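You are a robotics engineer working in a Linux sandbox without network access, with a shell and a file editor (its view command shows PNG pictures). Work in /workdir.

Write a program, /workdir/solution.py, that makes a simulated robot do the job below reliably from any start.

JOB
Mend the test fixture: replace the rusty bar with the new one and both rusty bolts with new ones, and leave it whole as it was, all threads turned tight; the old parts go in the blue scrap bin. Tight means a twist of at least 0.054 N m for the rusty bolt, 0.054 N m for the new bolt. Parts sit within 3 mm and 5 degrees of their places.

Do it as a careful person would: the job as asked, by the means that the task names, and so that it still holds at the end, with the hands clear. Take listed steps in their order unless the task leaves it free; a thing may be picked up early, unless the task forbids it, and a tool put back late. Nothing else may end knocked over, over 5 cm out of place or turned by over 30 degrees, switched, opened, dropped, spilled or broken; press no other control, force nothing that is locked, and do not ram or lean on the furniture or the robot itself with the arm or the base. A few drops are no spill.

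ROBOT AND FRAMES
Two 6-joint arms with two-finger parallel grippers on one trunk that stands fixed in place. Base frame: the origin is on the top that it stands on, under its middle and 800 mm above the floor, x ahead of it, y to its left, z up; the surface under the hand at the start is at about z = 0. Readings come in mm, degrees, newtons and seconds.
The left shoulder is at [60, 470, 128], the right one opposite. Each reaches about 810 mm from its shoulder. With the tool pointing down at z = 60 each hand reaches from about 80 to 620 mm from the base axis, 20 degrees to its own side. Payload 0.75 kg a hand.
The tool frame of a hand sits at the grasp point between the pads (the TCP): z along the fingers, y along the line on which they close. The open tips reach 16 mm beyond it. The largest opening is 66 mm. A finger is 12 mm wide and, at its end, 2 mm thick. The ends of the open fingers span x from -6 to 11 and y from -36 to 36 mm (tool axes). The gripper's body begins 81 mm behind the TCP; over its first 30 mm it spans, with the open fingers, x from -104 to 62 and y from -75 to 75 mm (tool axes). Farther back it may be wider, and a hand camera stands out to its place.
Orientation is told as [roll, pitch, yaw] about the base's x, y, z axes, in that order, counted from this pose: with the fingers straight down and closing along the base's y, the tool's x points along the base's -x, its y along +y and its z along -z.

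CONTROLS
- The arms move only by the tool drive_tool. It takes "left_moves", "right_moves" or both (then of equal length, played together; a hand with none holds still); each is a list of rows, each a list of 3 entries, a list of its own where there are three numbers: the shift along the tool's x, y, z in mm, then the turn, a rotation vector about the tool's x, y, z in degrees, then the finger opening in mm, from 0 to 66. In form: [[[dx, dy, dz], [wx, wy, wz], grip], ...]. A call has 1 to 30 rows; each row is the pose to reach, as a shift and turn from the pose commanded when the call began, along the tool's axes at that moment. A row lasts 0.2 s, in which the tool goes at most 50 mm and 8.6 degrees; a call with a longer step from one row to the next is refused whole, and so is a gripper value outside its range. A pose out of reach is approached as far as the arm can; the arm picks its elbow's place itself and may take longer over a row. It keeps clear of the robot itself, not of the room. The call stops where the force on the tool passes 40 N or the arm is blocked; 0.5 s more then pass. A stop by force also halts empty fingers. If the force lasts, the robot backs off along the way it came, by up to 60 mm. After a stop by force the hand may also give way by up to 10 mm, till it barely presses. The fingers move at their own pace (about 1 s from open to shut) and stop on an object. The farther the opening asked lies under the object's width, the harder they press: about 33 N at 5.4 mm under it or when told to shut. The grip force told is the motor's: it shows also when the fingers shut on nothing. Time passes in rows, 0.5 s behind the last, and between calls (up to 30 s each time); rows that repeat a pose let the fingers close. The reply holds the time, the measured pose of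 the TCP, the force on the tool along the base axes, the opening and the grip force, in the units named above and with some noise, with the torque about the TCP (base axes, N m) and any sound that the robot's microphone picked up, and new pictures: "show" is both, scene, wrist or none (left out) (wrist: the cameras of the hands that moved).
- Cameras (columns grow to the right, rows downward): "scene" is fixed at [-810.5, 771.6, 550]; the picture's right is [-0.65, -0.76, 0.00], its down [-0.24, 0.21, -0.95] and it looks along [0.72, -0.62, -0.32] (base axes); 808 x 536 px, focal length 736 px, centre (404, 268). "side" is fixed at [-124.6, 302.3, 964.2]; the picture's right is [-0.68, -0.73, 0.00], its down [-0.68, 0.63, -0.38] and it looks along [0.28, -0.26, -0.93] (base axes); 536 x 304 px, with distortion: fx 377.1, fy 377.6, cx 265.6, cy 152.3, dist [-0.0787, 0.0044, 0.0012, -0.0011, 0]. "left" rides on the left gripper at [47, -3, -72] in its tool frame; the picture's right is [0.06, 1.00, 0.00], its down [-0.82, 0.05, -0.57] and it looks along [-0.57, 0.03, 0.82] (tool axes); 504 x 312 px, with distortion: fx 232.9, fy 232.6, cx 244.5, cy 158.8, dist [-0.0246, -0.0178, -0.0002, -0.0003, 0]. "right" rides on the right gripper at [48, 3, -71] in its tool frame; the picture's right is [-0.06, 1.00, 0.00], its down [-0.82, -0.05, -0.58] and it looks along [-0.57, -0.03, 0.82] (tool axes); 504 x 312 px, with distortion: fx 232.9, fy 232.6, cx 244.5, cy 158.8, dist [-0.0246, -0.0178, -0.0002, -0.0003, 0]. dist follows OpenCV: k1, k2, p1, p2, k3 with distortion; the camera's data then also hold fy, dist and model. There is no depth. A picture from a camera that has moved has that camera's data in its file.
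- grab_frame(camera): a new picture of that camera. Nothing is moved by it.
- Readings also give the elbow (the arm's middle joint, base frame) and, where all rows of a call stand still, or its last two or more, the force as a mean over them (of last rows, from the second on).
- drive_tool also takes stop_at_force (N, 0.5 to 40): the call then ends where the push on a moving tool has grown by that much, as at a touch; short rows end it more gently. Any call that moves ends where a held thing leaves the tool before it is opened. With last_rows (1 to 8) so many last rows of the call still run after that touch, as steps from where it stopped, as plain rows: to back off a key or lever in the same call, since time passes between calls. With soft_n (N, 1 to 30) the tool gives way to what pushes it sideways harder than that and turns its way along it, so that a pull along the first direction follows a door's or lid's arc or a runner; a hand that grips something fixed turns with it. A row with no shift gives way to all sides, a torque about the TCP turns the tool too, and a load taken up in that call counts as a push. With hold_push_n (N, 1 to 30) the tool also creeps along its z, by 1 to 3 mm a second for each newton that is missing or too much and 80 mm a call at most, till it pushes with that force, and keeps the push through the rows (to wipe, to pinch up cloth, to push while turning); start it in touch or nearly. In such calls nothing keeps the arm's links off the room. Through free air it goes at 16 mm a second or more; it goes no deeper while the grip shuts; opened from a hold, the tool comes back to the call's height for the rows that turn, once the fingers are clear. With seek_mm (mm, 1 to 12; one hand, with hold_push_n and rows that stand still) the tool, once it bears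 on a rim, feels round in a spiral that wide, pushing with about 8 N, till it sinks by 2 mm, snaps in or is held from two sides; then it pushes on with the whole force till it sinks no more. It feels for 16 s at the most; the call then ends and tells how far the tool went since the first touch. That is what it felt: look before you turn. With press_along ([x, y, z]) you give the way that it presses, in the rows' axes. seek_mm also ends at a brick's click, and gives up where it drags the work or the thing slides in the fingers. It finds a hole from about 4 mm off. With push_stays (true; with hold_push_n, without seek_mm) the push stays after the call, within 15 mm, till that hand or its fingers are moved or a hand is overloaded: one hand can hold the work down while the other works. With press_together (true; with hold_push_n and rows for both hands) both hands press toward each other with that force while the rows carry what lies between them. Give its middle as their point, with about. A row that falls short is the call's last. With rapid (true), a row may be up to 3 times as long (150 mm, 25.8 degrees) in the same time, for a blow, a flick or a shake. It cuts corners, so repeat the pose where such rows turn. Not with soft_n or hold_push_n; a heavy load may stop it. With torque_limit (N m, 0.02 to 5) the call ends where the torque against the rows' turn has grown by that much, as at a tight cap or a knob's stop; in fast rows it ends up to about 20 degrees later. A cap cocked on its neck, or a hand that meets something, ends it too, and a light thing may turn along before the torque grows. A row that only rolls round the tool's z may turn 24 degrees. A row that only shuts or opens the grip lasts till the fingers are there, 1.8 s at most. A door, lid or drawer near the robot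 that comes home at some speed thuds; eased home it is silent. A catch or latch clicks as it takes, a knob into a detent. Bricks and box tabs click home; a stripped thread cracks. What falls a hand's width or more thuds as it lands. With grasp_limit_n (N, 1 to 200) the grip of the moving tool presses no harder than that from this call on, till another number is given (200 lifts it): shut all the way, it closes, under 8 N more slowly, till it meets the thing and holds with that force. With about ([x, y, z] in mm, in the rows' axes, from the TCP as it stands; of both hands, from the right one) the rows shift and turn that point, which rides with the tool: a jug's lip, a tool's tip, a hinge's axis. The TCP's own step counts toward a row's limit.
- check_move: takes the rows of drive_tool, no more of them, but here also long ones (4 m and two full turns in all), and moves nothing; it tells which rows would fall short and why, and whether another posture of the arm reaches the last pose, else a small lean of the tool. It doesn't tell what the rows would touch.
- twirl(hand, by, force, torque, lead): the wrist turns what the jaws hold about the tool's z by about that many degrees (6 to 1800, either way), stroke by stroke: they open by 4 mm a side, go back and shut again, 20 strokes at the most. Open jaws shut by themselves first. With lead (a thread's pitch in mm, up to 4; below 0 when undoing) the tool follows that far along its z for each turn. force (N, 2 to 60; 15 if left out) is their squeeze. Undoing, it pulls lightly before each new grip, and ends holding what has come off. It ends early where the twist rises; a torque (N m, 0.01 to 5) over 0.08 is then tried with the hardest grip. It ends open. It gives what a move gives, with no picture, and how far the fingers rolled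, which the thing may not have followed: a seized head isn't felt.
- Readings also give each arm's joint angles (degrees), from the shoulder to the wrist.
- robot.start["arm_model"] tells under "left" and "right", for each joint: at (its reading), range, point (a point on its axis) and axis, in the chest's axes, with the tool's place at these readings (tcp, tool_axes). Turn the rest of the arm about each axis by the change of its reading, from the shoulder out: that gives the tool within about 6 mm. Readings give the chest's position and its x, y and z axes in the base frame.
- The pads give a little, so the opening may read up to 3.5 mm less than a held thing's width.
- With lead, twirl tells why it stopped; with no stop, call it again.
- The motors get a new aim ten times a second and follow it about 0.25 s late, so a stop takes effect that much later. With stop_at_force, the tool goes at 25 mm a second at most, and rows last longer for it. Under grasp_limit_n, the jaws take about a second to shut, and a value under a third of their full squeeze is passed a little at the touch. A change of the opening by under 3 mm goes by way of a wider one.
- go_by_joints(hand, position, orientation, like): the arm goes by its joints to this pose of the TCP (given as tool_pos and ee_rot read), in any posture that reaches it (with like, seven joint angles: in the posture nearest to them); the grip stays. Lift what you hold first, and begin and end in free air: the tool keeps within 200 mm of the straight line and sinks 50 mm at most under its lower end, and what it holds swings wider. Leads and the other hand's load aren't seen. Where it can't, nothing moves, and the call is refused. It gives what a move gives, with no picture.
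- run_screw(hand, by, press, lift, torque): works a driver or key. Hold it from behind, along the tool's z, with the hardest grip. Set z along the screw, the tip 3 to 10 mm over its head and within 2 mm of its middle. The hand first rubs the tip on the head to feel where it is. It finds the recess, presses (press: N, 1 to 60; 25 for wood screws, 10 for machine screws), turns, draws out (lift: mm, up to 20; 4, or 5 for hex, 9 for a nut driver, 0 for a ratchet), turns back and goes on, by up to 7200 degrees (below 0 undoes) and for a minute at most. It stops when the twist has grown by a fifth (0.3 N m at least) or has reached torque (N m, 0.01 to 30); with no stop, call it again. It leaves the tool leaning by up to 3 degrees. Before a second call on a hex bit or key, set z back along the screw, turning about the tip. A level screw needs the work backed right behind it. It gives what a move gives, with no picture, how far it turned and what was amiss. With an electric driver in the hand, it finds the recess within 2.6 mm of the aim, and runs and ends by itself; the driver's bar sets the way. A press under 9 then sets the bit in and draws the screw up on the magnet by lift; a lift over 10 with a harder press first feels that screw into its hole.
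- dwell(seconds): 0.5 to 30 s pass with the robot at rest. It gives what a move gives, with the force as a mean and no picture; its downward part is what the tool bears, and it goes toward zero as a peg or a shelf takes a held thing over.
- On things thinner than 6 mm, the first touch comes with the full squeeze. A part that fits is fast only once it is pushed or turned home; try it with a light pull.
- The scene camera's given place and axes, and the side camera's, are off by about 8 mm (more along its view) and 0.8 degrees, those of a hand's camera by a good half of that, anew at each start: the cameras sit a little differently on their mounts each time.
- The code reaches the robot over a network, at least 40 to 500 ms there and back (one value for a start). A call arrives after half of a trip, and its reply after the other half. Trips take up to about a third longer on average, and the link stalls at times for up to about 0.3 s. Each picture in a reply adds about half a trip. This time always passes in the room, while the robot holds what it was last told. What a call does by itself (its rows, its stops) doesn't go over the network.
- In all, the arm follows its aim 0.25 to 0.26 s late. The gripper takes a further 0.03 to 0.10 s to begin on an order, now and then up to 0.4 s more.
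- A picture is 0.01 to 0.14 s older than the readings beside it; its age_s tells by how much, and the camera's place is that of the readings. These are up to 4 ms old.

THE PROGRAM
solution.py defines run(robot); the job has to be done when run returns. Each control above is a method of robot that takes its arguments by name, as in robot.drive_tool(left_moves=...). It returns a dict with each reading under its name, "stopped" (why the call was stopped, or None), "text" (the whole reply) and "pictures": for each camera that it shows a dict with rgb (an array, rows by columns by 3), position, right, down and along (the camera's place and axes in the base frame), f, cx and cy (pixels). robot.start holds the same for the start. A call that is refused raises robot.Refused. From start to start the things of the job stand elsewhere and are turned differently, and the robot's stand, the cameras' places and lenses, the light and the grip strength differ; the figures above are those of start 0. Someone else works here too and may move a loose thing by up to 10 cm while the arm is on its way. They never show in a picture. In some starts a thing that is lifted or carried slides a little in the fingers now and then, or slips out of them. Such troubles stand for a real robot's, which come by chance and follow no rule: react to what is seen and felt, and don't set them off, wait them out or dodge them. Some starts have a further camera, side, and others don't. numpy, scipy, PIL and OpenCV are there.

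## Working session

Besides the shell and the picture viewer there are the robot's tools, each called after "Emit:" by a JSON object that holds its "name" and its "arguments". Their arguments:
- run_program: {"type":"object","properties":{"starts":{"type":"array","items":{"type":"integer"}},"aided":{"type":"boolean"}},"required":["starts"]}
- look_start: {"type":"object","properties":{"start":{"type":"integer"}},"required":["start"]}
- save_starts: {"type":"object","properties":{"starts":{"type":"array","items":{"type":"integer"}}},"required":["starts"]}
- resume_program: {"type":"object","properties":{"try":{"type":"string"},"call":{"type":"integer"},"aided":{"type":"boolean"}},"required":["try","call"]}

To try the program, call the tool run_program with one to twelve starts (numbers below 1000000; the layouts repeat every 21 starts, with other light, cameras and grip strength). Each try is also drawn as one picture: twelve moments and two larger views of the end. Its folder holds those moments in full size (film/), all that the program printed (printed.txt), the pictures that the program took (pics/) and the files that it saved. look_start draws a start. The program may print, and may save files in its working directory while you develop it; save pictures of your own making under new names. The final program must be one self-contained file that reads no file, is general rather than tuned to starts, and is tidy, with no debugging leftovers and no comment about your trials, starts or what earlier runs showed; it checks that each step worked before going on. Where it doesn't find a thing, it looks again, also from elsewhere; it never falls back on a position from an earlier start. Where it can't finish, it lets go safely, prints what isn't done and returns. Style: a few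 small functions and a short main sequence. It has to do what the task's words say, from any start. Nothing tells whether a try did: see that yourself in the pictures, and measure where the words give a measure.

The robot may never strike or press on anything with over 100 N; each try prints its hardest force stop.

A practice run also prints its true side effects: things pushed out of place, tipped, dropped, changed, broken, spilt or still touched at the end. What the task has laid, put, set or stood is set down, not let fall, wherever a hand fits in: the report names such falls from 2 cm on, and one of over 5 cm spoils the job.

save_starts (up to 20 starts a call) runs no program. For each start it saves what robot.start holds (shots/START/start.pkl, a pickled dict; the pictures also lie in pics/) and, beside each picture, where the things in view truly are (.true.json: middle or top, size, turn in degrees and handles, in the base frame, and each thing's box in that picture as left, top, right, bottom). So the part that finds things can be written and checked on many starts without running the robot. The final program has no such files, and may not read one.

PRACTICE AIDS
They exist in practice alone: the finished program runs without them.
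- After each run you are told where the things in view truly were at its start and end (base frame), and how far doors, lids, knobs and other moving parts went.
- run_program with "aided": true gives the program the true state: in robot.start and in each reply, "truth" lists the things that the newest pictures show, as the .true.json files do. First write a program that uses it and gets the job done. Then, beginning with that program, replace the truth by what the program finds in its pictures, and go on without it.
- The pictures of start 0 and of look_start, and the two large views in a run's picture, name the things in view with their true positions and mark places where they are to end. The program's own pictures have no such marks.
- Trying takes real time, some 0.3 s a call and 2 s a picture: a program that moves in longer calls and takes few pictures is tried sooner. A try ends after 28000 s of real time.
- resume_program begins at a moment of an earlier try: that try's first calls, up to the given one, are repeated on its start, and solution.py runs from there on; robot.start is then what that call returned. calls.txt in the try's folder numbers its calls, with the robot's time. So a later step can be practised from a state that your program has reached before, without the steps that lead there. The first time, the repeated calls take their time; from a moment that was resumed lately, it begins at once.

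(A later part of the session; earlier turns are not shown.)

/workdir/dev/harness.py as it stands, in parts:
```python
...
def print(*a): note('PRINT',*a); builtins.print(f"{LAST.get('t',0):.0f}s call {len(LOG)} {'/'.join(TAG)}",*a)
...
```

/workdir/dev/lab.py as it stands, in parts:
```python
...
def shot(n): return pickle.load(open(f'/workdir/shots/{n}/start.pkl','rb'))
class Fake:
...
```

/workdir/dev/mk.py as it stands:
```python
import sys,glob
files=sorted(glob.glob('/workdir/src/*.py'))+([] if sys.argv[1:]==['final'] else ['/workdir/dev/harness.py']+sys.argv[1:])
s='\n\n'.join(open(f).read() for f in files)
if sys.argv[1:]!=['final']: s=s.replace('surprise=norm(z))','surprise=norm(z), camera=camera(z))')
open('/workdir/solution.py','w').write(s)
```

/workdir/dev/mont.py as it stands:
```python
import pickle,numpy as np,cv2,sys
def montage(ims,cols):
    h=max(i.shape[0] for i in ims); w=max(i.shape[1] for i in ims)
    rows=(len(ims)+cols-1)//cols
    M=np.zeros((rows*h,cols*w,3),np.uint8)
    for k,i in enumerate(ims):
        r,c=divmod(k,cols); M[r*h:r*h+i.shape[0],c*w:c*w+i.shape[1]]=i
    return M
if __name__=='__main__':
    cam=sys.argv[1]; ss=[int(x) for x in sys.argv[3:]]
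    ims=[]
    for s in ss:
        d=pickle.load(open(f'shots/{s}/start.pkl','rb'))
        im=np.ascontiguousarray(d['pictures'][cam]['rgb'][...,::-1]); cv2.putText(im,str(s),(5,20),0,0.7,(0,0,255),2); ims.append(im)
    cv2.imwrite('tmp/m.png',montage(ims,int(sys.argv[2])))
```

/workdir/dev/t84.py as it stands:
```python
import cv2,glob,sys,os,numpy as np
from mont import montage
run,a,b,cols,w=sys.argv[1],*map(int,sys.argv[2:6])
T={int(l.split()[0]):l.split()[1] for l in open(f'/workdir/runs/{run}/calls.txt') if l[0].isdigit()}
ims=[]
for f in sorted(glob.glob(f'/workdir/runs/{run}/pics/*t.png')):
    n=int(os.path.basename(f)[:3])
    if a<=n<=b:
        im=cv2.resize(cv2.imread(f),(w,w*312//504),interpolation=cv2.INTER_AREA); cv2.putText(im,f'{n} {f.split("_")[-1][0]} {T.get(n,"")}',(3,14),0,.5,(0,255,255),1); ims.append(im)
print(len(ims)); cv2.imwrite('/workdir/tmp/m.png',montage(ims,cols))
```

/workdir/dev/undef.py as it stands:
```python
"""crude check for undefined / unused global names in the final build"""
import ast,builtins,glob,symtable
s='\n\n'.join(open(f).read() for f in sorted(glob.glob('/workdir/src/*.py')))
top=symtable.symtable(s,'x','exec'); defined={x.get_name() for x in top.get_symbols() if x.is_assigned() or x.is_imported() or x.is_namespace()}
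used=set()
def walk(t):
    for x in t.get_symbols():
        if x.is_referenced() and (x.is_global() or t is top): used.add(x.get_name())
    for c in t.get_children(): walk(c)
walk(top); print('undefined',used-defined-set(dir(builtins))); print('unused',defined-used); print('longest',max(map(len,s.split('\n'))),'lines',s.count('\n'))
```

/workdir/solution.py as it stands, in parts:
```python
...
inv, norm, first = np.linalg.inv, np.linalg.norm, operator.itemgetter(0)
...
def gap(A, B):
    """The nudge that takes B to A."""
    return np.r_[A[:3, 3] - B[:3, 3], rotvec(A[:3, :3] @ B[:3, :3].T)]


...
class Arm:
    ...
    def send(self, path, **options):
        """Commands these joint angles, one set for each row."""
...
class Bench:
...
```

View /workdir/tmp/m.png

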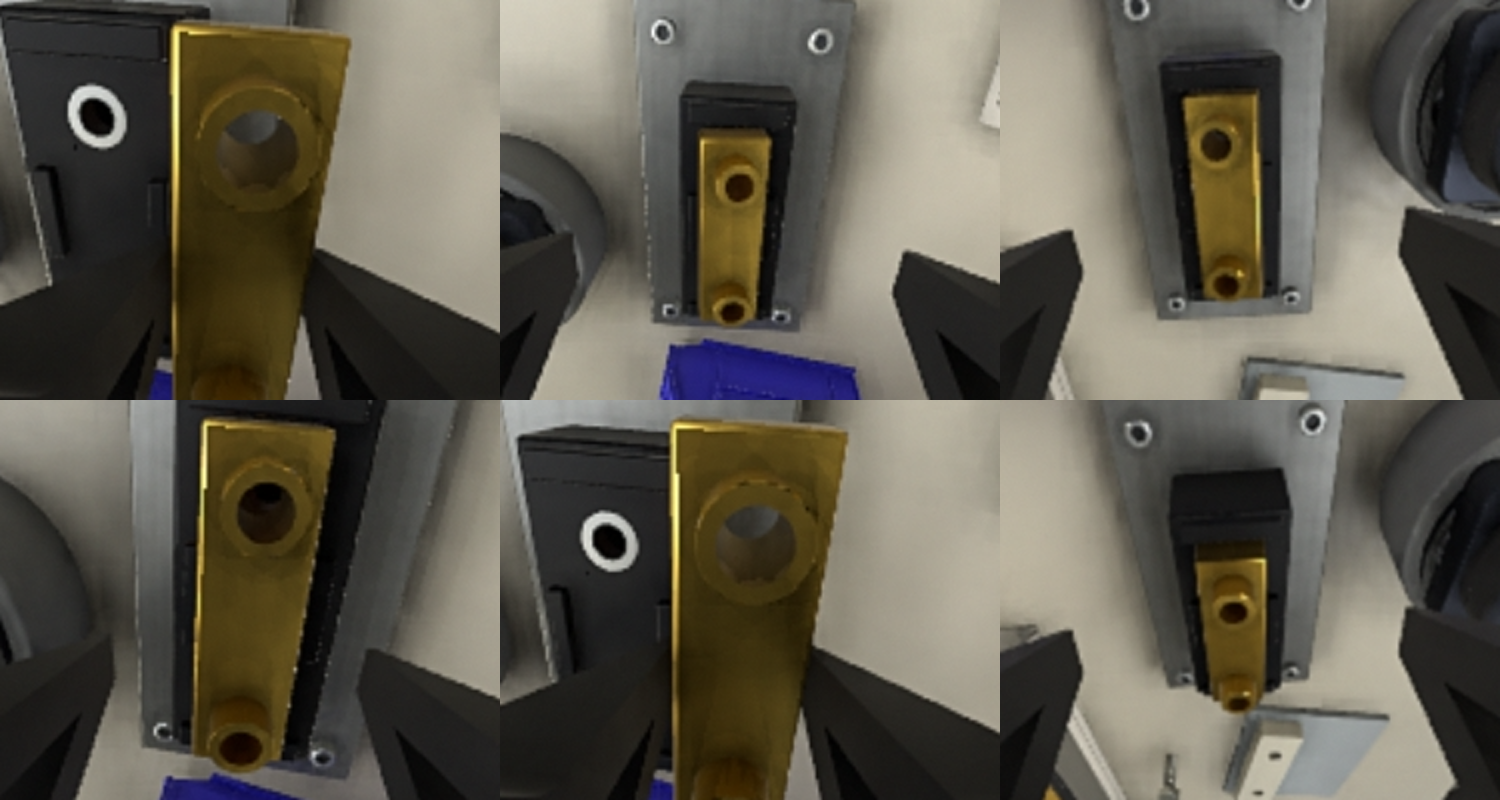

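```bash
cd /workdir; python dev/mk.py final; python dev/undef.py; diff solution.py tmp/final_037.py; cd dev; python - <<'E'
from lab import *
b=Bench(Fake(shot(7))); A=b.right; sent=[]
A.drive=lambda moves,**o:(sent.append(moves),'')[1]
for d in ([0,0,0,0,0,0],[0,0,0,0,0,5],[0,0,0,0,0,21],[12,5,0,0,0,9]):
    c=A.command.copy(); A.send([c+d,c+d]); M=[np.eye(4)]+[m[0] for m in sent[-1]]
    print(len(M)-1,[(round(norm(gap(p,q)[:3])),round(norm(gap(p,q)[3:]),1)) for p,q in zip(M,M[1:])],np.allclose(A.command,c+d))
E
```

```text
undefined set()
unused {'run'}
longest 133 lines 1563
582,588c582,583
<         """Commands these joint angles, one set for each row; a step that is too long for a row is split."""
<         rows = []
<         for before, q in zip([self.command, *path], path):
<             step = gap(self.fk(q)[0], self.fk(before)[0])
<             splits = int(max(norm(step[:3]) / 45, norm(step[3:]) / 8.2))
<             rows += [q - wrap(q - before) * share for share in np.linspace(1, 0, 2 + 2 * splits)[1:]]
<         for part in (rows[k:k + 30] for k in range(0, len(rows), 30)):
---
>         """Commands these joint angles, one set for each row."""
>         for part in (path[k:k + 30] for k in range(0, len(path), 30)):
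2 [(0, np.float64(0.0)), (0, np.float64(0.0))] True
2 [(0, np.float64(5.0)), (0, np.float64(0.0))] True
6 [(0, np.float64(4.2)), (0, np.float64(4.2)), (0, np.float64(4.2)), (0, np.float64(4.2)), (0, np.float64(4.2)), (0, np.float64(0.0))] True
4 [(26, np.float64(1.9)), (26, np.float64(2.0)), (26, np.float64(2.0)), (0, np.float64(0.0))] True
```

Emit:
{"name": "run_program", "arguments": {"starts": [151,152,155,156,157,158,159,160,161,165,166,175]}}

```text
start 151: the program ran to its end; ended at 1068 s after 481 calls; force stops 0; side effects: none; picture: runs/038_start151/film.png
truly, at the start (base frame, mm): new bar middle [152.0, 207.0, 18.0], turned -29.0 degrees; new bolt middle [58.0, 251.0, 20.0], turned -58.0 degrees; new bolt middle [128.0, 55.0, 20.0], turned -34.0 degrees; rusty bar middle [120.0, -70.0, 63.0], turned -90.0 degrees; rusty bolt middle [120.0, -42.0, 63.0], turned -90.0 degrees; rusty bolt middle [120.0, -98.0, 63.0], turned -90.0 degrees; blue scrap bin top [138.0, -263.0, 3.0], turned -114.0 degrees; fixture leaflet middle [350.0, 126.0, 133.0], turned -87.0 degrees; parts bin middle [432.0, -211.0, 38.0], turned -92.0 degrees; blue scrap bin middle [138.0, -262.0, 38.0], turned -114.0 degrees; vise release button middle [515.0, -73.0, 48.0], slid to -0.0 (shut 0.0, open 6.0); test fixture middle [120.0, -70.0, 27.0], turned -90.0 degrees; vise handle middle [564.0, -186.0, 47.0], turned to 0.0 degrees (shut 0.0, open 360.0); spares board middle [100.0, 130.0, 12.0], turned -90.0 degrees; vise jaw middle [564.0, -4.0, 33.0], slid to 61.6 (shut 0.0, open 97.0)
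truly, at the end (base frame, mm): new bar middle [120.0, -70.0, 63.0], turned -90.0 degrees; new bolt middle [120.0, -98.0, 63.0], turned -75.0 degrees; new bolt middle [120.0, -42.0, 63.0], turned -114.0 degrees; rusty bar middle [142.0, -264.0, 16.0], turned -24.0 degrees; rusty bolt middle [90.0, -269.0, 23.0], turned 156.0 degrees; rusty bolt middle [110.0, -223.0, 23.0], turned -25.0 degrees; blue scrap bin top [138.0, -263.0, 3.0], turned -114.0 degrees; blue scrap bin middle [138.0, -262.0, 38.0], turned -114.0 degrees; spares board middle [99.0, 128.0, 12.0], turned -90.0 degrees; fixture leaflet middle [350.0, 126.0, 133.0], turned -87.0 degrees; test fixture middle [120.0, -70.0, 27.0], turned -90.0 degrees; test block middle [245.0, 590.0, 34.0], turned -102.0 degrees; parts bin middle [432.0, -211.0, 38.0], turned -92.0 degrees; test block middle [395.0, 610.0, 34.0], turned -82.0 degrees
truly, parts that move: vise release button slides from 0 (shut) to 6 (open) mm: -0 at the start, -0 to -0 on the way, -0 at the end; vise handle turns from 0 (shut) to 360 (open) degrees: 0 at the start, 0 to 0 on the way, 0 at the end; vise jaw slides from 0 (shut) to 97 (open) mm: 61.6 at the start, 61.6 to 61.6 on the way, 61.6 at the end; bench scale tare button slides from 0 (shut) to 2 (open) mm: -0 at the start, -0 to -0 on the way, -0 at the end
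The fixture is mended.

start 152: the program ran to its end; ended at 1050 s after 500 calls; force stops 0; side effects: none; picture: runs/038_start152/film.png
truly, at the start (base frame, mm): new bar middle [223.0, 52.0, 13.0], turned -83.0 degrees; new bolt middle [231.0, 140.0, 20.0], turned 88.0 degrees; new bolt middle [219.0, 186.0, 20.0], turned -162.0 degrees; rusty bar middle [120.0, -20.0, 63.0], turned -90.0 degrees; rusty bolt middle [120.0, 8.0, 63.0], turned -90.0 degrees; rusty bolt middle [120.0, -48.0, 63.0], turned -90.0 degrees; blue scrap bin top [137.0, -220.0, 3.0], turned -64.0 degrees; fixture leaflet middle [371.0, 136.0, 133.0], turned -86.0 degrees; parts bin middle [432.0, -161.0, 38.0], turned -92.0 degrees; vise release button middle [515.0, -23.0, 48.0], slid to -0.0 (shut 0.0, open 6.0); long bolt middle [555.0, 74.0, 89.0], turned -90.0 degrees; vise handle middle [564.0, -136.0, 47.0], turned to 0.0 degrees (shut 0.0, open 360.0); blue scrap bin middle [136.0, -220.0, 38.0], turned -64.0 degrees; test fixture middle [120.0, -20.0, 27.0], turned -90.0 degrees; test block middle [563.0, 91.0, 43.0], turned -90.0 degrees; vise jaw middle [564.0, 46.0, 33.0], slid to 61.6 (shut 0.0, open 97.0)
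truly, at the end (base frame, mm): new bar middle [121.0, -20.0, 63.0], turned -90.0 degrees; new bolt middle [120.0, 8.0, 63.0], turned -90.0 degrees; new bolt middle [120.0, -48.0, 63.0], turned 125.0 degrees; rusty bar middle [142.0, -211.0, 16.0], turned -153.0 degrees; rusty bolt middle [111.0, -257.0, 23.0], turned -153.0 degrees; rusty bolt middle [112.0, -190.0, 10.0], turned 108.0 degrees; blue scrap bin top [137.0, -219.0, 3.0], turned -64.0 degrees; blue scrap bin middle [136.0, -219.0, 38.0], turned -64.0 degrees; spares board middle [113.0, 229.0, 12.0], turned -86.0 degrees; fixture leaflet middle [371.0, 136.0, 133.0], turned -86.0 degrees; test fixture middle [120.0, -20.0, 27.0], turned -90.0 degrees; parts bin middle [432.0, -161.0, 38.0], turned -92.0 degrees; test block middle [245.0, 640.0, 34.0], turned -102.0 degrees; short bolt middle [390.0, 642.0, 70.0], turned -82.0 degrees; pin rack middle [222.0, -685.0, 11.0], turned -90.0 degrees; parts bin middle [364.0, -640.0, 38.0], turned -90.0 degrees
truly, parts that move: vise release button slides from 0 (shut) to 6 (open) mm: -0 at the start, -0 to -0 on the way, -0 at the end; vise handle turns from 0 (shut) to 360 (open) degrees: 0 at the start, 0 to 0 on the way, 0 at the end; vise jaw slides from 0 (shut) to 97 (open) mm: 61.6 at the start, 61.6 to 61.6 on the way, 61.6 at the end
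The fixture is mended.

start 155: the program ran to its end; ended at 936 s after 482 calls; force stops 0; side effects: none; picture: runs/038_start155/film.png
truly, at the start (base frame, mm): new bar middle [26.0, 252.0, 13.0], turned 120.0 degrees; new bolt middle [25.0, 90.0, 20.0], turned 30.0 degrees; new bolt middle [211.0, 24.0, 20.0], turned -147.0 degrees; rusty bar middle [120.0, -70.0, 63.0], turned -90.0 degrees; rusty bolt middle [120.0, -42.0, 63.0], turned -90.0 degrees; rusty bolt middle [120.0, -98.0, 63.0], turned -90.0 degrees; blue scrap bin top [142.0, -258.0, 3.0], turned -106.0 degrees; fixture leaflet middle [353.0, 89.0, 133.0], turned -86.0 degrees; long bolt middle [555.0, 24.0, 89.0], turned -90.0 degrees; parts bin middle [432.0, -211.0, 38.0], turned -92.0 degrees; test block middle [563.0, 41.0, 43.0], turned -90.0 degrees; blue scrap bin middle [141.0, -258.0, 38.0], turned -106.0 degrees; vise release button middle [515.0, -73.0, 48.0], slid to -0.0 (shut 0.0, open 6.0); vise jaw middle [564.0, -4.0, 33.0], slid to 61.6 (shut 0.0, open 97.0); spares board middle [110.0, 122.0, 12.0], turned -90.0 degrees; test fixture middle [120.0, -70.0, 27.0], turned -90.0 degrees
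truly, at the end (base frame, mm): new bar middle [120.0, -70.0, 63.0], turned 90.0 degrees; new bolt middle [120.0, -42.0, 63.0], turned -20.0 degrees; new bolt middle [120.0, -98.0, 63.0], turned -161.0 degrees; rusty bar middle [149.0, -259.0, 16.0], turned 164.0 degrees; rusty bolt middle [99.0, -270.0, 23.0], turned 164.0 degrees; rusty bolt middle [111.0, -223.0, 23.0], turned -15.0 degrees; blue scrap bin top [142.0, -258.0, 3.0], turned -106.0 degrees; blue scrap bin middle [141.0, -258.0, 38.0], turned -106.0 degrees; spares board middle [110.0, 122.0, 12.0], turned -90.0 degrees; fixture leaflet middle [353.0, 89.0, 133.0], turned -86.0 degrees; test fixture middle [120.0, -70.0, 27.0], turned -90.0 degrees; parts bin middle [432.0, -211.0, 38.0], turned -92.0 degrees
truly, parts that move: vise release button slides from 0 (shut) to 6 (open) mm: -0 at the start, -0 to -0 on the way, -0 at the end; vise jaw slides from 0 (shut) to 97 (open) mm: 61.6 at the start, 61.6 to 61.6 on the way, 61.6 at the end; vise handle turns from 0 (shut) to 360 (open) degrees: 0 at the start, 0 to 0 on the way, 0 at the end
The fixture is mended.

start 156: the program ran to its end; ended at 1225 s after 554 calls; force stops 0; side effects: none; picture: runs/038_start156/film.png
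truly, at the start (base frame, mm): new bar middle [205.0, 29.0, 13.0], turned 79.0 degrees; new bolt middle [170.0, 147.0, 20.0], turned 173.0 degrees; new bolt middle [215.0, 318.0, 20.0], turned 112.0 degrees; rusty bar middle [120.0, 30.0, 63.0], turned -90.0 degrees; rusty bolt middle [120.0, 58.0, 63.0], turned -90.0 degrees; rusty bolt middle [120.0, 2.0, 63.0], turned -90.0 degrees; blue scrap bin top [78.0, -203.0, 3.0], turned -70.0 degrees; fixture leaflet middle [369.0, 205.0, 133.0], turned -86.0 degrees; test fixture middle [120.0, 30.0, 27.0], turned -90.0 degrees; parts bin middle [432.0, -111.0, 38.0], turned -92.0 degrees; vise handle middle [564.0, -86.0, 47.0], turned to 0.0 degrees (shut 0.0, open 360.0); blue scrap bin middle [77.0, -203.0, 38.0], turned -70.0 degrees; vise jaw middle [564.0, 96.0, 33.0], slid to 61.6 (shut 0.0, open 97.0); test block middle [563.0, 141.0, 43.0], turned -90.0 degrees; spares board middle [51.0, 221.0, 12.0], turned -74.0 degrees
truly, at the end (base frame, mm): new bar middle [119.0, 28.0, 63.0], turned 90.0 degrees; new bolt middle [120.0, -1.0, 63.0], turned 139.0 degrees; new bolt middle [120.0, 55.0, 63.0], turned 48.0 degrees; rusty bar middle [85.0, -198.0, 16.0], turned -160.0 degrees; rusty bolt middle [50.0, -240.0, 23.0], turned -160.0 degrees; rusty bolt middle [32.0, -192.0, 23.0], turned -157.0 degrees; blue scrap bin top [78.0, -203.0, 3.0], turned -70.0 degrees; blue scrap bin middle [77.0, -203.0, 38.0], turned -70.0 degrees; spares board middle [51.0, 221.0, 12.0], turned -74.0 degrees; fixture leaflet middle [369.0, 205.0, 133.0], turned -86.0 degrees; test fixture middle [120.0, 27.0, 27.0], turned -90.0 degrees; pin rack middle [222.0, -635.0, 11.0], turned -90.0 degrees; parts bin middle [364.0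, -590.0, 38.0], turned -90.0 degrees; parts bin middle [432.0, -111.0, 38.0], turned -92.0 degrees; test block middle [245.0, 690.0, 34.0], turned -102.0 degrees
truly, parts that move: vise handle turns from 0 (shut) to 360 (open) degrees: 0 at the start, 0 to 0 on the way, 0 at the end; vise jaw slides from 0 (shut) to 97 (open) mm: 61.6 at the start, 61.6 to 61.6 on the way, 61.6 at the end; vise release button slides from 0 (shut) to 6 (open) mm: -0 at the start, -0 to -0 on the way, -0 at the end
Trouble: the fingers have slipped off the bolt's head.
The fixture is mended.

start 157: the program ran to its end; ended at 991 s after 499 calls; force stops 0; side effects: none; picture: runs/038_start157/film.png
truly, at the start (base frame, mm): new bar middle [77.0, 182.0, 21.0], turned -124.0 degrees; new bolt middle [124.0, 257.0, 20.0], turned -83.0 degrees; new bolt middle [203.0, 5.0, 20.0], turned -165.0 degrees; rusty bar middle [120.0, -70.0, 63.0], turned -90.0 degrees; rusty bolt middle [120.0, -42.0, 63.0], turned -90.0 degrees; rusty bolt middle [120.0, -98.0, 63.0], turned -90.0 degrees; blue scrap bin top [180.0, -286.0, 3.0], turned -66.0 degrees; fixture leaflet middle [340.0, 108.0, 133.0], turned -91.0 degrees; parts bin middle [432.0, -211.0, 38.0], turned -92.0 degrees; long bolt middle [555.0, 24.0, 89.0], turned -90.0 degrees; blue scrap bin middle [180.0, -286.0, 38.0], turned -66.0 degrees; vise handle middle [564.0, -186.0, 47.0], turned to 0.0 degrees (shut 0.0, open 360.0); vise release button middle [515.0, -73.0, 48.0], slid to -0.0 (shut 0.0, open 6.0); test block middle [563.0, 41.0, 43.0], turned -90.0 degrees; spares board middle [116.0, 121.0, 12.0], turned -101.0 degrees; vise jaw middle [564.0, -4.0, 33.0], slid to 61.6 (shut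 0.0, open 97.0)
truly, at the end (base frame, mm): new bar middle [120.0, -70.0, 63.0], turned -90.0 degrees; new bolt middle [120.0, -98.0, 63.0], turned -136.0 degrees; new bolt middle [120.0, -42.0, 63.0], turned 163.0 degrees; rusty bar middle [186.0, -280.0, 16.0], turned -155.0 degrees; rusty bolt middle [157.0, -323.0, 23.0], turned -155.0 degrees; rusty bolt middle [134.0, -275.0, 23.0], turned 25.0 degrees; blue scrap bin top [180.0, -286.0, 3.0], turned -66.0 degrees; blue scrap bin middle [180.0, -286.0, 38.0], turned -66.0 degrees; spares board middle [116.0, 121.0, 12.0], turned -101.0 degrees; fixture leaflet middle [340.0, 108.0, 133.0], turned -91.0 degrees; test fixture middle [120.0, -70.0, 27.0], turned -90.0 degrees; test block middle [245.0, 590.0, 34.0], turned -102.0 degrees; parts bin middle [432.0, -211.0, 38.0], turned -92.0 degrees; test block middle [395.0, 610.0, 34.0], turned -82.0 degrees
truly, parts that move: vise handle turns from 0 (shut) to 360 (open) degrees: 0 at the start, 0 to 0 on the way, 0 at the end; vise release button slides from 0 (shut) to 6 (open) mm: -0 at the start, -0 to -0 on the way, -0 at the end; vise jaw slides from 0 (shut) to 97 (open) mm: 61.6 at the start, 61.6 to 61.6 on the way, 61.6 at the end; bench scale tare button slides from 0 (shut) to 2 (open) mm: -0 at the start, -0 to -0 on the way, -0 at the end
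The fixture is mended.

start 158: the program ran to its end; ended at 922 s after 497 calls; force stops 0; side effects: none; picture: runs/038_start158/film.png
truly, at the start (base frame, mm): new bar middle [81.0, 203.0, 21.0], turned -178.0 degrees; new bolt middle [203.0, -38.0, 20.0], turned -89.0 degrees; new bolt middle [78.0, 51.0, 20.0], turned -33.0 degrees; rusty bar middle [120.0, -70.0, 63.0], turned -90.0 degrees; rusty bolt middle [120.0, -42.0, 63.0], turned -90.0 degrees; rusty bolt middle [120.0, -98.0, 63.0], turned -90.0 degrees; fixture leaflet middle [371.0, 161.0, 133.0], turned -95.0 degrees; test fixture middle [120.0, -70.0, 27.0], turned -90.0 degrees; parts bin middle [432.0, -211.0, 38.0], turned -92.0 degrees; vise release button middle [515.0, -73.0, 48.0], slid to -0.0 (shut 0.0, open 6.0); spares board middle [131.0, 155.0, 12.0], turned -73.0 degrees; test block middle [563.0, 41.0, 43.0], turned -90.0 degrees; vise handle middle [564.0, -186.0, 47.0], turned to 0.0 degrees (shut 0.0, open 360.0); vise jaw middle [564.0, -4.0, 33.0], slid to 61.6 (shut 0.0, open 97.0); blue scrap bin middle [65.0, -257.0, 38.0], turned -81.0 degrees; parts bin middle [364.0, -690.0, 38.0], turned -90.0 degrees
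truly, at the end (base frame, mm): new bar middle [120.0, -70.0, 63.0], turned 90.0 degrees; new bolt middle [120.0, -98.0, 63.0], turned -77.0 degrees; new bolt middle [120.0, -42.0, 63.0], turned -41.0 degrees; rusty bar middle [73.0, -257.0, 16.0], turned -171.0 degrees; rusty bolt middle [34.0, -290.0, 23.0], turned -171.0 degrees; rusty bolt middle [24.0, -241.0, 23.0], turned -172.0 degrees; blue scrap bin top [66.0, -257.0, 3.0], turned -81.0 degrees; blue scrap bin middle [65.0, -257.0, 38.0], turned -81.0 degrees; spares board middle [131.0, 155.0, 12.0], turned -73.0 degrees; fixture leaflet middle [371.0, 161.0, 133.0], turned -95.0 degrees; test fixture middle [120.0, -70.0, 27.0], turned -90.0 degrees; test block middle [245.0, 590.0, 34.0], turned -102.0 degrees; parts bin middle [432.0, -211.0, 38.0], turned -92.0 degrees; short bolt middle [390.0, 592.0, 70.0], turned -82.0 degrees; test block middle [395.0, 610.0, 34.0], turned -82.0 degrees
truly, parts that move: vise release button slides from 0 (shut) to 6 (open) mm: -0 at the start, -0 to -0 on the way, -0 at the end; vise handle turns from 0 (shut) to 360 (open) degrees: 0 at the start, 0 to 0 on the way, 0 at the end; vise jaw slides from 0 (shut) to 97 (open) mm: 61.6 at the start, 61.6 to 61.6 on the way, 61.6 at the end; bench scale tare button slides from 0 (shut) to 2 (open) mm: -0 at the start, -0 to -0 on the way, -0 at the end
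The fixture is mended.

start 159: the program ran to its end; ended at 907 s after 483 calls; force stops 0; side effects: none; picture: runs/038_start159/film.png
truly, at the start (base frame, mm): new bar middle [-3.0, 170.0, 13.0], turned 29.0 degrees; new bolt middle [220.0, 64.0, 20.0], turned 54.0 degrees; new bolt middle [210.0, -50.0, 20.0], turned -46.0 degrees; rusty bar middle [120.0, -120.0, 63.0], turned -90.0 degrees; rusty bolt middle [120.0, -92.0, 63.0], turned -90.0 degrees; rusty bolt middle [120.0, -148.0, 63.0], turned -90.0 degrees; blue scrap bin top [171.0, -307.0, 3.0], turned -97.0 degrees; short bolt middle [390.0, 542.0, 70.0], turned -82.0 degrees; test block middle [395.0, 560.0, 34.0], turned -82.0 degrees; test block middle [245.0, 540.0, 34.0], turned -102.0 degrees; sun gear middle [535.0, 560.0, 11.0], turned -176.0 degrees; sash bolt middle [673.0, 494.0, 236.0], slid to -0.0 (shut 0.0, open 22.0); sash lever middle [670.0, 520.0, 117.0], turned to -0.0 degrees (shut 0.0, open 80.0); gauge slider middle [595.0, 738.0, 202.0], slid to 0.0 (shut 0.0, open 130.0); bench scale middle [295.0, 728.0, 9.0], turned -90.0 degrees; blue scrap bin middle [171.0, -307.0, 38.0], turned -97.0 degrees
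truly, at the end (base frame, mm): new bar middle [120.0, -120.0, 63.0], turned 90.0 degrees; new bolt middle [120.0, -92.0, 63.0], turned -156.0 degrees; new bolt middle [120.0, -148.0, 63.0], turned -51.0 degrees; rusty bar middle [181.0, -312.0, 16.0], turned 173.0 degrees; rusty bolt middle [133.0, -331.0, 23.0], turned 171.0 degrees; rusty bolt middle [136.0, -281.0, 23.0], turned -5.0 degrees; blue scrap bin top [171.0, -307.0, 3.0], turned -97.0 degrees; blue scrap bin middle [171.0, -307.0, 38.0], turned -97.0 degrees; test fixture middle [120.0, -120.0, 27.0], turned -90.0 degrees; test block middle [245.0, 540.0, 34.0], turned -102.0 degrees; fixture leaflet middle [364.0, 113.0, 133.0], turned -86.0 degrees; spares board middle [130.0, 62.0, 12.0], turned -84.0 degrees; parts bin middle [432.0, -261.0, 38.0], turned -92.0 degrees; test block middle [395.0, 560.0, 34.0], turned -82.0 degrees; vise release button middle [515.0, -123.0, 48.0], slid to -0.0 (shut 0.0, open 6.0)
truly, parts that move: sash bolt slides from 0 (shut) to 22 (open) mm: -0 at the start, -0 to -0 on the way, -0 at the end; sash lever turns from 0 (shut) to 80 (open) degrees: -0 at the start, -0 to -0 on the way, -0 at the end; gauge slider slides from 0 (shut) to 130 (open) mm: 0 at the start, 0 to 0 on the way, 0 at the end; vise release button slides from 0 (shut) to 6 (open) mm: -0 at the start, -0 to -0 on the way, -0 at the end; vise handle turns from 0 (shut) to 360 (open) degrees: 0 at the start, 0 to 0 on the way, 0 at the end; vise jaw slides from 0 (shut) to 97 (open) mm: 61.6 at the start, 61.6 to 61.6 on the way, 61.6 at the end
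The fixture is mended.

start 160: the program ran to its end; ended at 1203 s after 611 calls; force stops 0; side effects: none; picture: runs/038_start160/film.png
truly, at the start (base frame, mm): new bar middle [65.0, 230.0, 21.0], turned -107.0 degrees; new bolt middle [227.0, 104.0, 20.0], turned 27.0 degrees; new bolt middle [136.0, 310.0, 7.0], turned 34.0 degrees; rusty bar middle [120.0, 30.0, 63.0], turned -90.0 degrees; rusty bolt middle [120.0, 58.0, 63.0], turned -90.0 degrees; rusty bolt middle [120.0, 2.0, 63.0], turned -90.0 degrees; blue scrap bin top [121.0, -134.0, 3.0], turned -96.0 degrees; parts bin middle [365.0, -590.0, 38.0], turned -90.0 degrees; medium bolt middle [383.0, -558.0, 7.0], turned -112.0 degrees; short bolt middle [371.0, -580.0, 14.0], turned -139.0 degrees; short bolt middle [375.0, -578.0, 8.0], turned -123.0 degrees; medium bolt middle [352.0, -576.0, 8.0], turned -8.0 degrees; medium bolt middle [383.0, -584.0, 7.0], turned -124.0 degrees; short bolt middle [390.0, 692.0, 70.0], turned -82.0 degrees; fixture leaflet middle [377.0, 244.0, 133.0], turned -89.0 degrees; pin rack middle [222.0, -635.0, 11.0], turned -90.0 degrees
truly, at the end (base frame, mm): new bar middle [119.0, 28.0, 63.0], turned -89.0 degrees; new bolt middle [120.0, 0.0, 63.0], turned -24.0 degrees; new bolt middle [119.0, 56.0, 63.0], turned -159.0 degrees; rusty bar middle [129.0, -136.0, 16.0], turned 174.0 degrees; rusty bolt middle [79.0, -154.0, 23.0], turned 174.0 degrees; rusty bolt middle [84.0, -105.0, 23.0], turned -6.0 degrees; blue scrap bin top [121.0, -134.0, 3.0], turned -96.0 degrees; spares board middle [96.0, 221.0, 12.0], turned -107.0 degrees; fixture leaflet middle [377.0, 244.0, 133.0], turned -89.0 degrees; blue scrap bin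 middle [121.0, -134.0, 38.0], turned -96.0 degrees; test fixture middle [120.0, 28.0, 27.0], turned -90.0 degrees; pin rack middle [222.0, -635.0, 11.0], turned -90.0 degrees; medium bolt middle [383.0, -558.0, 7.0], turned -112.0 degrees; medium bolt middle [352.0, -576.0, 8.0], turned -8.0 degrees; parts bin middle [365.0, -590.0, 38.0], turned -90.0 degrees; short bolt middle [371.0, -580.0, 14.0], turned -139.0 degrees
truly, parts that move: sash bolt slides from 0 (shut) to 22 (open) mm: -0 at the start, -0 to -0 on the way, -0 at the end; vise release button slides from 0 (shut) to 6 (open) mm: -0 at the start, -0 to -0 on the way, -0 at the end; vise handle turns from 0 (shut) to 360 (open) degrees: 0 at the start, 0 to 0 on the way, 0 at the end; vise jaw slides from 0 (shut) to 97 (open) mm: 61.6 at the start, 61.6 to 61.6 on the way, 61.6 at the end
Trouble: the fingers have slipped off the bolt's head.
The fixture is mended.

start 161: the program ran to its end; ended at 1096 s after 550 calls; force stops 0; side effects: none; picture: runs/038_start161/film.png
truly, at the start (base frame, mm): new bar middle [199.0, 214.0, 13.0], turned -111.0 degrees; new bolt middle [52.0, 106.0, 28.0], turned -94.0 degrees; new bolt middle [132.0, 233.0, 20.0], turned -118.0 degrees; rusty bar middle [120.0, -70.0, 63.0], turned -90.0 degrees; rusty bolt middle [120.0, -42.0, 63.0], turned -90.0 degrees; rusty bolt middle [120.0, -98.0, 63.0], turned -90.0 degrees; blue scrap bin top [104.0, -259.0, 3.0], turned -82.0 degrees; fixture leaflet middle [364.0, 135.0, 133.0], turned -92.0 degrees; parts bin middle [432.0, -211.0, 38.0], turned -92.0 degrees; vise release button middle [515.0, -73.0, 48.0], slid to -0.0 (shut 0.0, open 6.0); long bolt middle [555.0,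 24.0, 89.0], turned -90.0 degrees; test fixture middle [120.0, -70.0, 27.0], turned -90.0 degrees; vise handle middle [564.0, -186.0, 47.0], turned to 0.0 degrees (shut 0.0, open 360.0); blue scrap bin middle [104.0, -259.0, 38.0], turned -82.0 degrees; test block middle [563.0, 41.0, 43.0], turned -90.0 degrees; vise jaw middle [564.0, -4.0, 33.0], slid to 61.6 (shut 0.0, open 97.0)
truly, at the end (base frame, mm): new bar middle [120.0, -73.0, 63.0], turned 90.0 degrees; new bolt middle [120.0, -45.0, 63.0], turned -158.0 degrees; new bolt middle [120.0, -101.0, 63.0], turned -154.0 degrees; rusty bar middle [116.0, -262.0, 16.0], turned -172.0 degrees; rusty bolt middle [72.0, -292.0, 23.0], turned -175.0 degrees; rusty bolt middle [70.0, -244.0, 23.0], turned -172.0 degrees; blue scrap bin top [104.0, -259.0, 3.0], turned -82.0 degrees; blue scrap bin middle [104.0, -259.0, 38.0], turned -82.0 degrees; spares board middle [26.0, 153.0, 12.0], turned -69.0 degrees; fixture leaflet middle [364.0, 135.0, 133.0], turned -92.0 degrees; test fixture middle [120.0, -73.0, 27.0], turned -90.0 degrees; test block middle [245.0, 590.0, 34.0], turned -102.0 degrees; parts bin middle [432.0, -211.0, 38.0], turned -92.0 degrees; test block middle [395.0, 610.0, 34.0], turned -82.0 degrees
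truly, parts that move: vise release button slides from 0 (shut) to 6 (open) mm: -0 at the start, -0 to -0 on the way, -0 at the end; vise handle turns from 0 (shut) to 360 (open) degrees: 0 at the start, 0 to 0 on the way, 0 at the end; vise jaw slides from 0 (shut) to 97 (open) mm: 61.6 at the start, 61.6 to 61.6 on the way, 61.6 at the end; bench scale tare button slides from 0 (shut) to 2 (open) mm: -0 at the start, -0 to -0 on the way, -0 at the end
Trouble: stopped in row 9 (right hand): the held thing left the tool; the commanded pose is now the measured one.
Trouble: the fingers have slipped off the bolt's head.
The fixture is mended.

start 165: the program ran to its end; ended at 1190 s after 567 calls; force stops 1, the hardest at 46 N; side effects: none; picture: runs/038_start165/film.png
truly, at the start (base frame, mm): new bar middle [82.0, 197.0, 21.0], turned -98.0 degrees; new bolt middle [182.0, 177.0, 20.0], turned 95.0 degrees; new bolt middle [89.0, 328.0, 20.0], turned -152.0 degrees; rusty bar middle [120.0, 30.0, 63.0], turned -90.0 degrees; rusty bolt middle [120.0, 58.0, 63.0], turned -90.0 degrees; rusty bolt middle [120.0, 2.0, 63.0], turned -90.0 degrees; blue scrap bin top [114.0, -191.0, 3.0], turned -125.0 degrees; parts bin middle [365.0, -590.0, 38.0], turned -90.0 degrees; medium bolt middle [383.0, -558.0, 7.0], turned -112.0 degrees; short bolt middle [371.0, -580.0, 14.0], turned -139.0 degrees; short bolt middle [375.0, -578.0, 8.0], turned -123.0 degrees; medium bolt middle [383.0, -584.0, 7.0], turned -124.0 degrees; medium bolt middle [352.0, -576.0, 8.0], turned -8.0 degrees; fixture leaflet middle [345.0, 246.0, 133.0], turned -96.0 degrees; pin rack middle [222.0, -635.0, 11.0], turned -90.0 degrees; parts bin middle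 [432.0, -111.0, 38.0], turned -92.0 degrees
truly, at the end (base frame, mm): new bar middle [120.0, 31.0, 63.0], turned -90.0 degrees; new bolt middle [120.0, 2.0, 63.0], turned 35.0 degrees; new bolt middle [120.0, 58.0, 63.0], turned 154.0 degrees; rusty bar middle [123.0, -198.0, 16.0], turned -34.0 degrees; rusty bolt middle [69.0, -192.0, 23.0], turned 145.0 degrees; rusty bolt middle [97.0, -151.0, 23.0], turned 145.0 degrees; blue scrap bin top [114.0, -191.0, 3.0], turned -125.0 degrees; fixture leaflet middle [345.0, 246.0, 133.0], turned -96.0 degrees; blue scrap bin middle [114.0, -191.0, 38.0], turned -125.0 degrees; spares board middle [85.0, 217.0, 12.0], turned -98.0 degrees; test fixture middle [120.0, 30.0, 27.0], turned -90.0 degrees; pin rack middle [222.0, -635.0, 11.0], turned -90.0 degrees; medium bolt middle [383.0, -558.0, 7.0], turned -112.0 degrees; medium bolt middle [352.0, -576.0, 8.0], turned -8.0 degrees; parts bin middle [365.0, -590.0, 38.0], turned -90.0 degrees; short bolt middle [371.0, -580.0, 14.0], turned -139.0 degrees
truly, parts that move: vise release button slides from 0 (shut) to 6 (open) mm: -0 at the start, -0 to -0 on the way, -0 at the end; vise handle turns from 0 (shut) to 360 (open) degrees: 0 at the start, 0 to 0 on the way, 0 at the end; vise jaw slides from 0 (shut) to 97 (open) mm: 61.6 at the start, 61.6 to 61.6 on the way, 61.6 at the end
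Trouble: stopped in row 6 (left hand): the force on the tool passed its limit at 46 N (the readings are from after the stop); the commanded pose is now the measured one.
Trouble: out of reach.
The fixture is mended.

start 166: the program ran to its end; ended at 1094 s after 495 calls; force stops 0; side effects: none; picture: runs/038_start166/film.png
truly, at the start (base frame, mm): new bar middle [130.0, 259.0, 13.0], turned 103.0 degrees; new bolt middle [105.0, 40.0, 20.0], turned 93.0 degrees; new bolt middle [168.0, 66.0, 20.0], turned -172.0 degrees; rusty bar middle [120.0, -70.0, 63.0], turned -90.0 degrees; rusty bolt middle [120.0, -42.0, 63.0], turned -90.0 degrees; rusty bolt middle [120.0, -98.0, 63.0], turned -90.0 degrees; blue scrap bin top [37.0, -261.0, 3.0], turned -108.0 degrees; fixture leaflet middle [343.0, 176.0, 133.0], turned -95.0 degrees; parts bin middle [432.0, -211.0, 38.0], turned -92.0 degrees; vise release button middle [515.0, -73.0, 48.0], slid to -0.0 (shut 0.0, open 6.0); test fixture middle [120.0, -70.0, 27.0], turned -90.0 degrees; long bolt middle [555.0, 24.0, 89.0], turned -90.0 degrees; spares board middle [100.0, 130.0, 12.0], turned -90.0 degrees; vise handle middle [564.0, -186.0, 47.0], turned to 0.0 degrees (shut 0.0, open 360.0); blue scrap bin middle [36.0, -261.0, 38.0], turned -108.0 degrees; test block middle [563.0, 41.0, 43.0], turned -90.0 degrees
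truly, at the end (base frame, mm): new bar middle [120.0, -70.0, 63.0], turned 90.0 degrees; new bolt middle [120.0, -42.0, 63.0], turned 101.0 degrees; new bolt middle [120.0, -98.0, 63.0], turned 161.0 degrees; rusty bar middle [46.0, -268.0, 16.0], turned -19.0 degrees; rusty bolt middle [-6.0, -277.0, 23.0], turned 161.0 degrees; rusty bolt middle [9.0, -230.0, 23.0], turned -18.0 degrees; blue scrap bin top [37.0, -261.0, 3.0], turned -108.0 degrees; blue scrap bin middle [36.0, -261.0, 38.0], turned -108.0 degrees; fixture leaflet middle [343.0, 176.0, 133.0], turned -95.0 degrees; spares board middle [100.0, 130.0, 12.0], turned -90.0 degrees; test fixture middle [120.0, -70.0, 27.0], turned -90.0 degrees; test block middle [245.0, 590.0, 34.0], turned -102.0 degrees; parts bin middle [432.0, -211.0, 38.0], turned -92.0 degrees; test block middle [395.0, 610.0, 34.0], turned -82.0 degrees
truly, parts that move: vise release button slides from 0 (shut) to 6 (open) mm: -0 at the start, -0 to -0 on the way, -0 at the end; vise handle turns from 0 (shut) to 360 (open) degrees: 0 at the start, 0 to 0 on the way, 0 at the end; vise jaw slides from 0 (shut) to 97 (open) mm: 61.6 at the start, 61.6 to 61.6 on the way, 61.6 at the end
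The fixture is mended.

start 175: the program ran to its end; ended at 984 s after 509 calls; force stops 0; side effects: none; picture: runs/038_start175/film.png
truly, at the start (base frame, mm): new bar middle [168.0, 305.0, 17.0], turned 89.0 degrees; new bolt middle [22.0, 237.0, 20.0], turned -108.0 degrees; new bolt middle [32.0, 294.0, 20.0], turned 10.0 degrees; rusty bar middle [120.0, 30.0, 63.0], turned -90.0 degrees; rusty bolt middle [120.0, 58.0, 63.0], turned -90.0 degrees; rusty bolt middle [120.0, 2.0, 63.0], turned -90.0 degrees; blue scrap bin top [177.0, -176.0, 3.0], turned -102.0 degrees; parts bin middle [365.0, -590.0, 38.0], turned -90.0 degrees; medium bolt middle [383.0, -558.0, 7.0], turned -112.0 degrees; short bolt middle [371.0, -580.0, 14.0], turned -139.0 degrees; short bolt middle [375.0, -578.0, 8.0], turned -123.0 degrees; medium bolt middle [383.0, -584.0, 7.0], turned -124.0 degrees; medium bolt middle [352.0, -576.0, 8.0], turned -8.0 degrees; fixture leaflet middle [315.0, 269.0, 133.0], turned -90.0 degrees; pin rack middle [222.0, -635.0, 11.0], turned -90.0 degrees; spares board middle [100.0, 230.0, 12.0], turned -90.0 degrees
truly, at the end (base frame, mm): new bar middle [120.0, 30.0, 63.0], turned 90.0 degrees; new bolt middle [120.0, 2.0, 63.0], turned -174.0 degrees; new bolt middle [120.0, 58.0, 63.0], turned -106.0 degrees; rusty bar middle [186.0, -181.0, 16.0], turned 168.0 degrees; rusty bolt middle [136.0, -195.0, 23.0], turned 168.0 degrees; rusty bolt middle [146.0, -146.0, 23.0], turned 168.0 degrees; blue scrap bin top [177.0, -176.0, 3.0], turned -102.0 degrees; fixture leaflet middle [331.0, 267.0, 133.0], turned -91.0 degrees; spares board middle [100.0, 230.0, 12.0], turned -90.0 degrees; blue scrap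 bin middle [176.0, -176.0, 38.0], turned -102.0 degrees; test fixture middle [120.0, 30.0, 27.0], turned -90.0 degrees; pin rack middle [222.0, -635.0, 11.0], turned -90.0 degrees; medium bolt middle [383.0, -558.0, 7.0], turned -112.0 degrees; parts bin middle [365.0, -590.0, 38.0], turned -90.0 degrees; short bolt middle [371.0, -580.0, 14.0], turned -139.0 degrees; short bolt middle [375.0, -578.0, 8.0], turned -123.0 degrees
truly, parts that move: vise release button slides from 0 (shut) to 6 (open) mm: -0 at the start, -0 to -0 on the way, -0 at the end; vise jaw slides from 0 (shut) to 97 (open) mm: 61.6 at the start, 61.6 to 61.6 on the way, 61.6 at the end; vise handle turns from 0 (shut) to 360 (open) degrees: 0 at the start, 0 to 0 on the way, 0 at the end
The fixture is mended.
```

```bash
cd /workdir/dev; cp ../solution.py ../tmp/final_038.py; cp -r ../src ../tmp/src_038; python t84.py 038_start165 250 440 6 240; cp ../tmp/m.png ../tmp/m2.png; python - <<'E'
import cv2,glob,os
from mont import montage
ims=[]
for d in sorted(glob.glob('/workdir/runs/038_start*')):
    f=sorted(glob.glob(d+'/film/*.png'))[-1]; im=cv2.resize(cv2.imread(f)[130:360,140:500],(360,230),interpolation=cv2.INTER_AREA)
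    cv2.putText(im,d[-3:],(3,16),0,.6,(0,255,255),2); ims.append(im)
cv2.imwrite('/workdir/tmp/m.png',montage(ims,4))
E
```

```text
26
```

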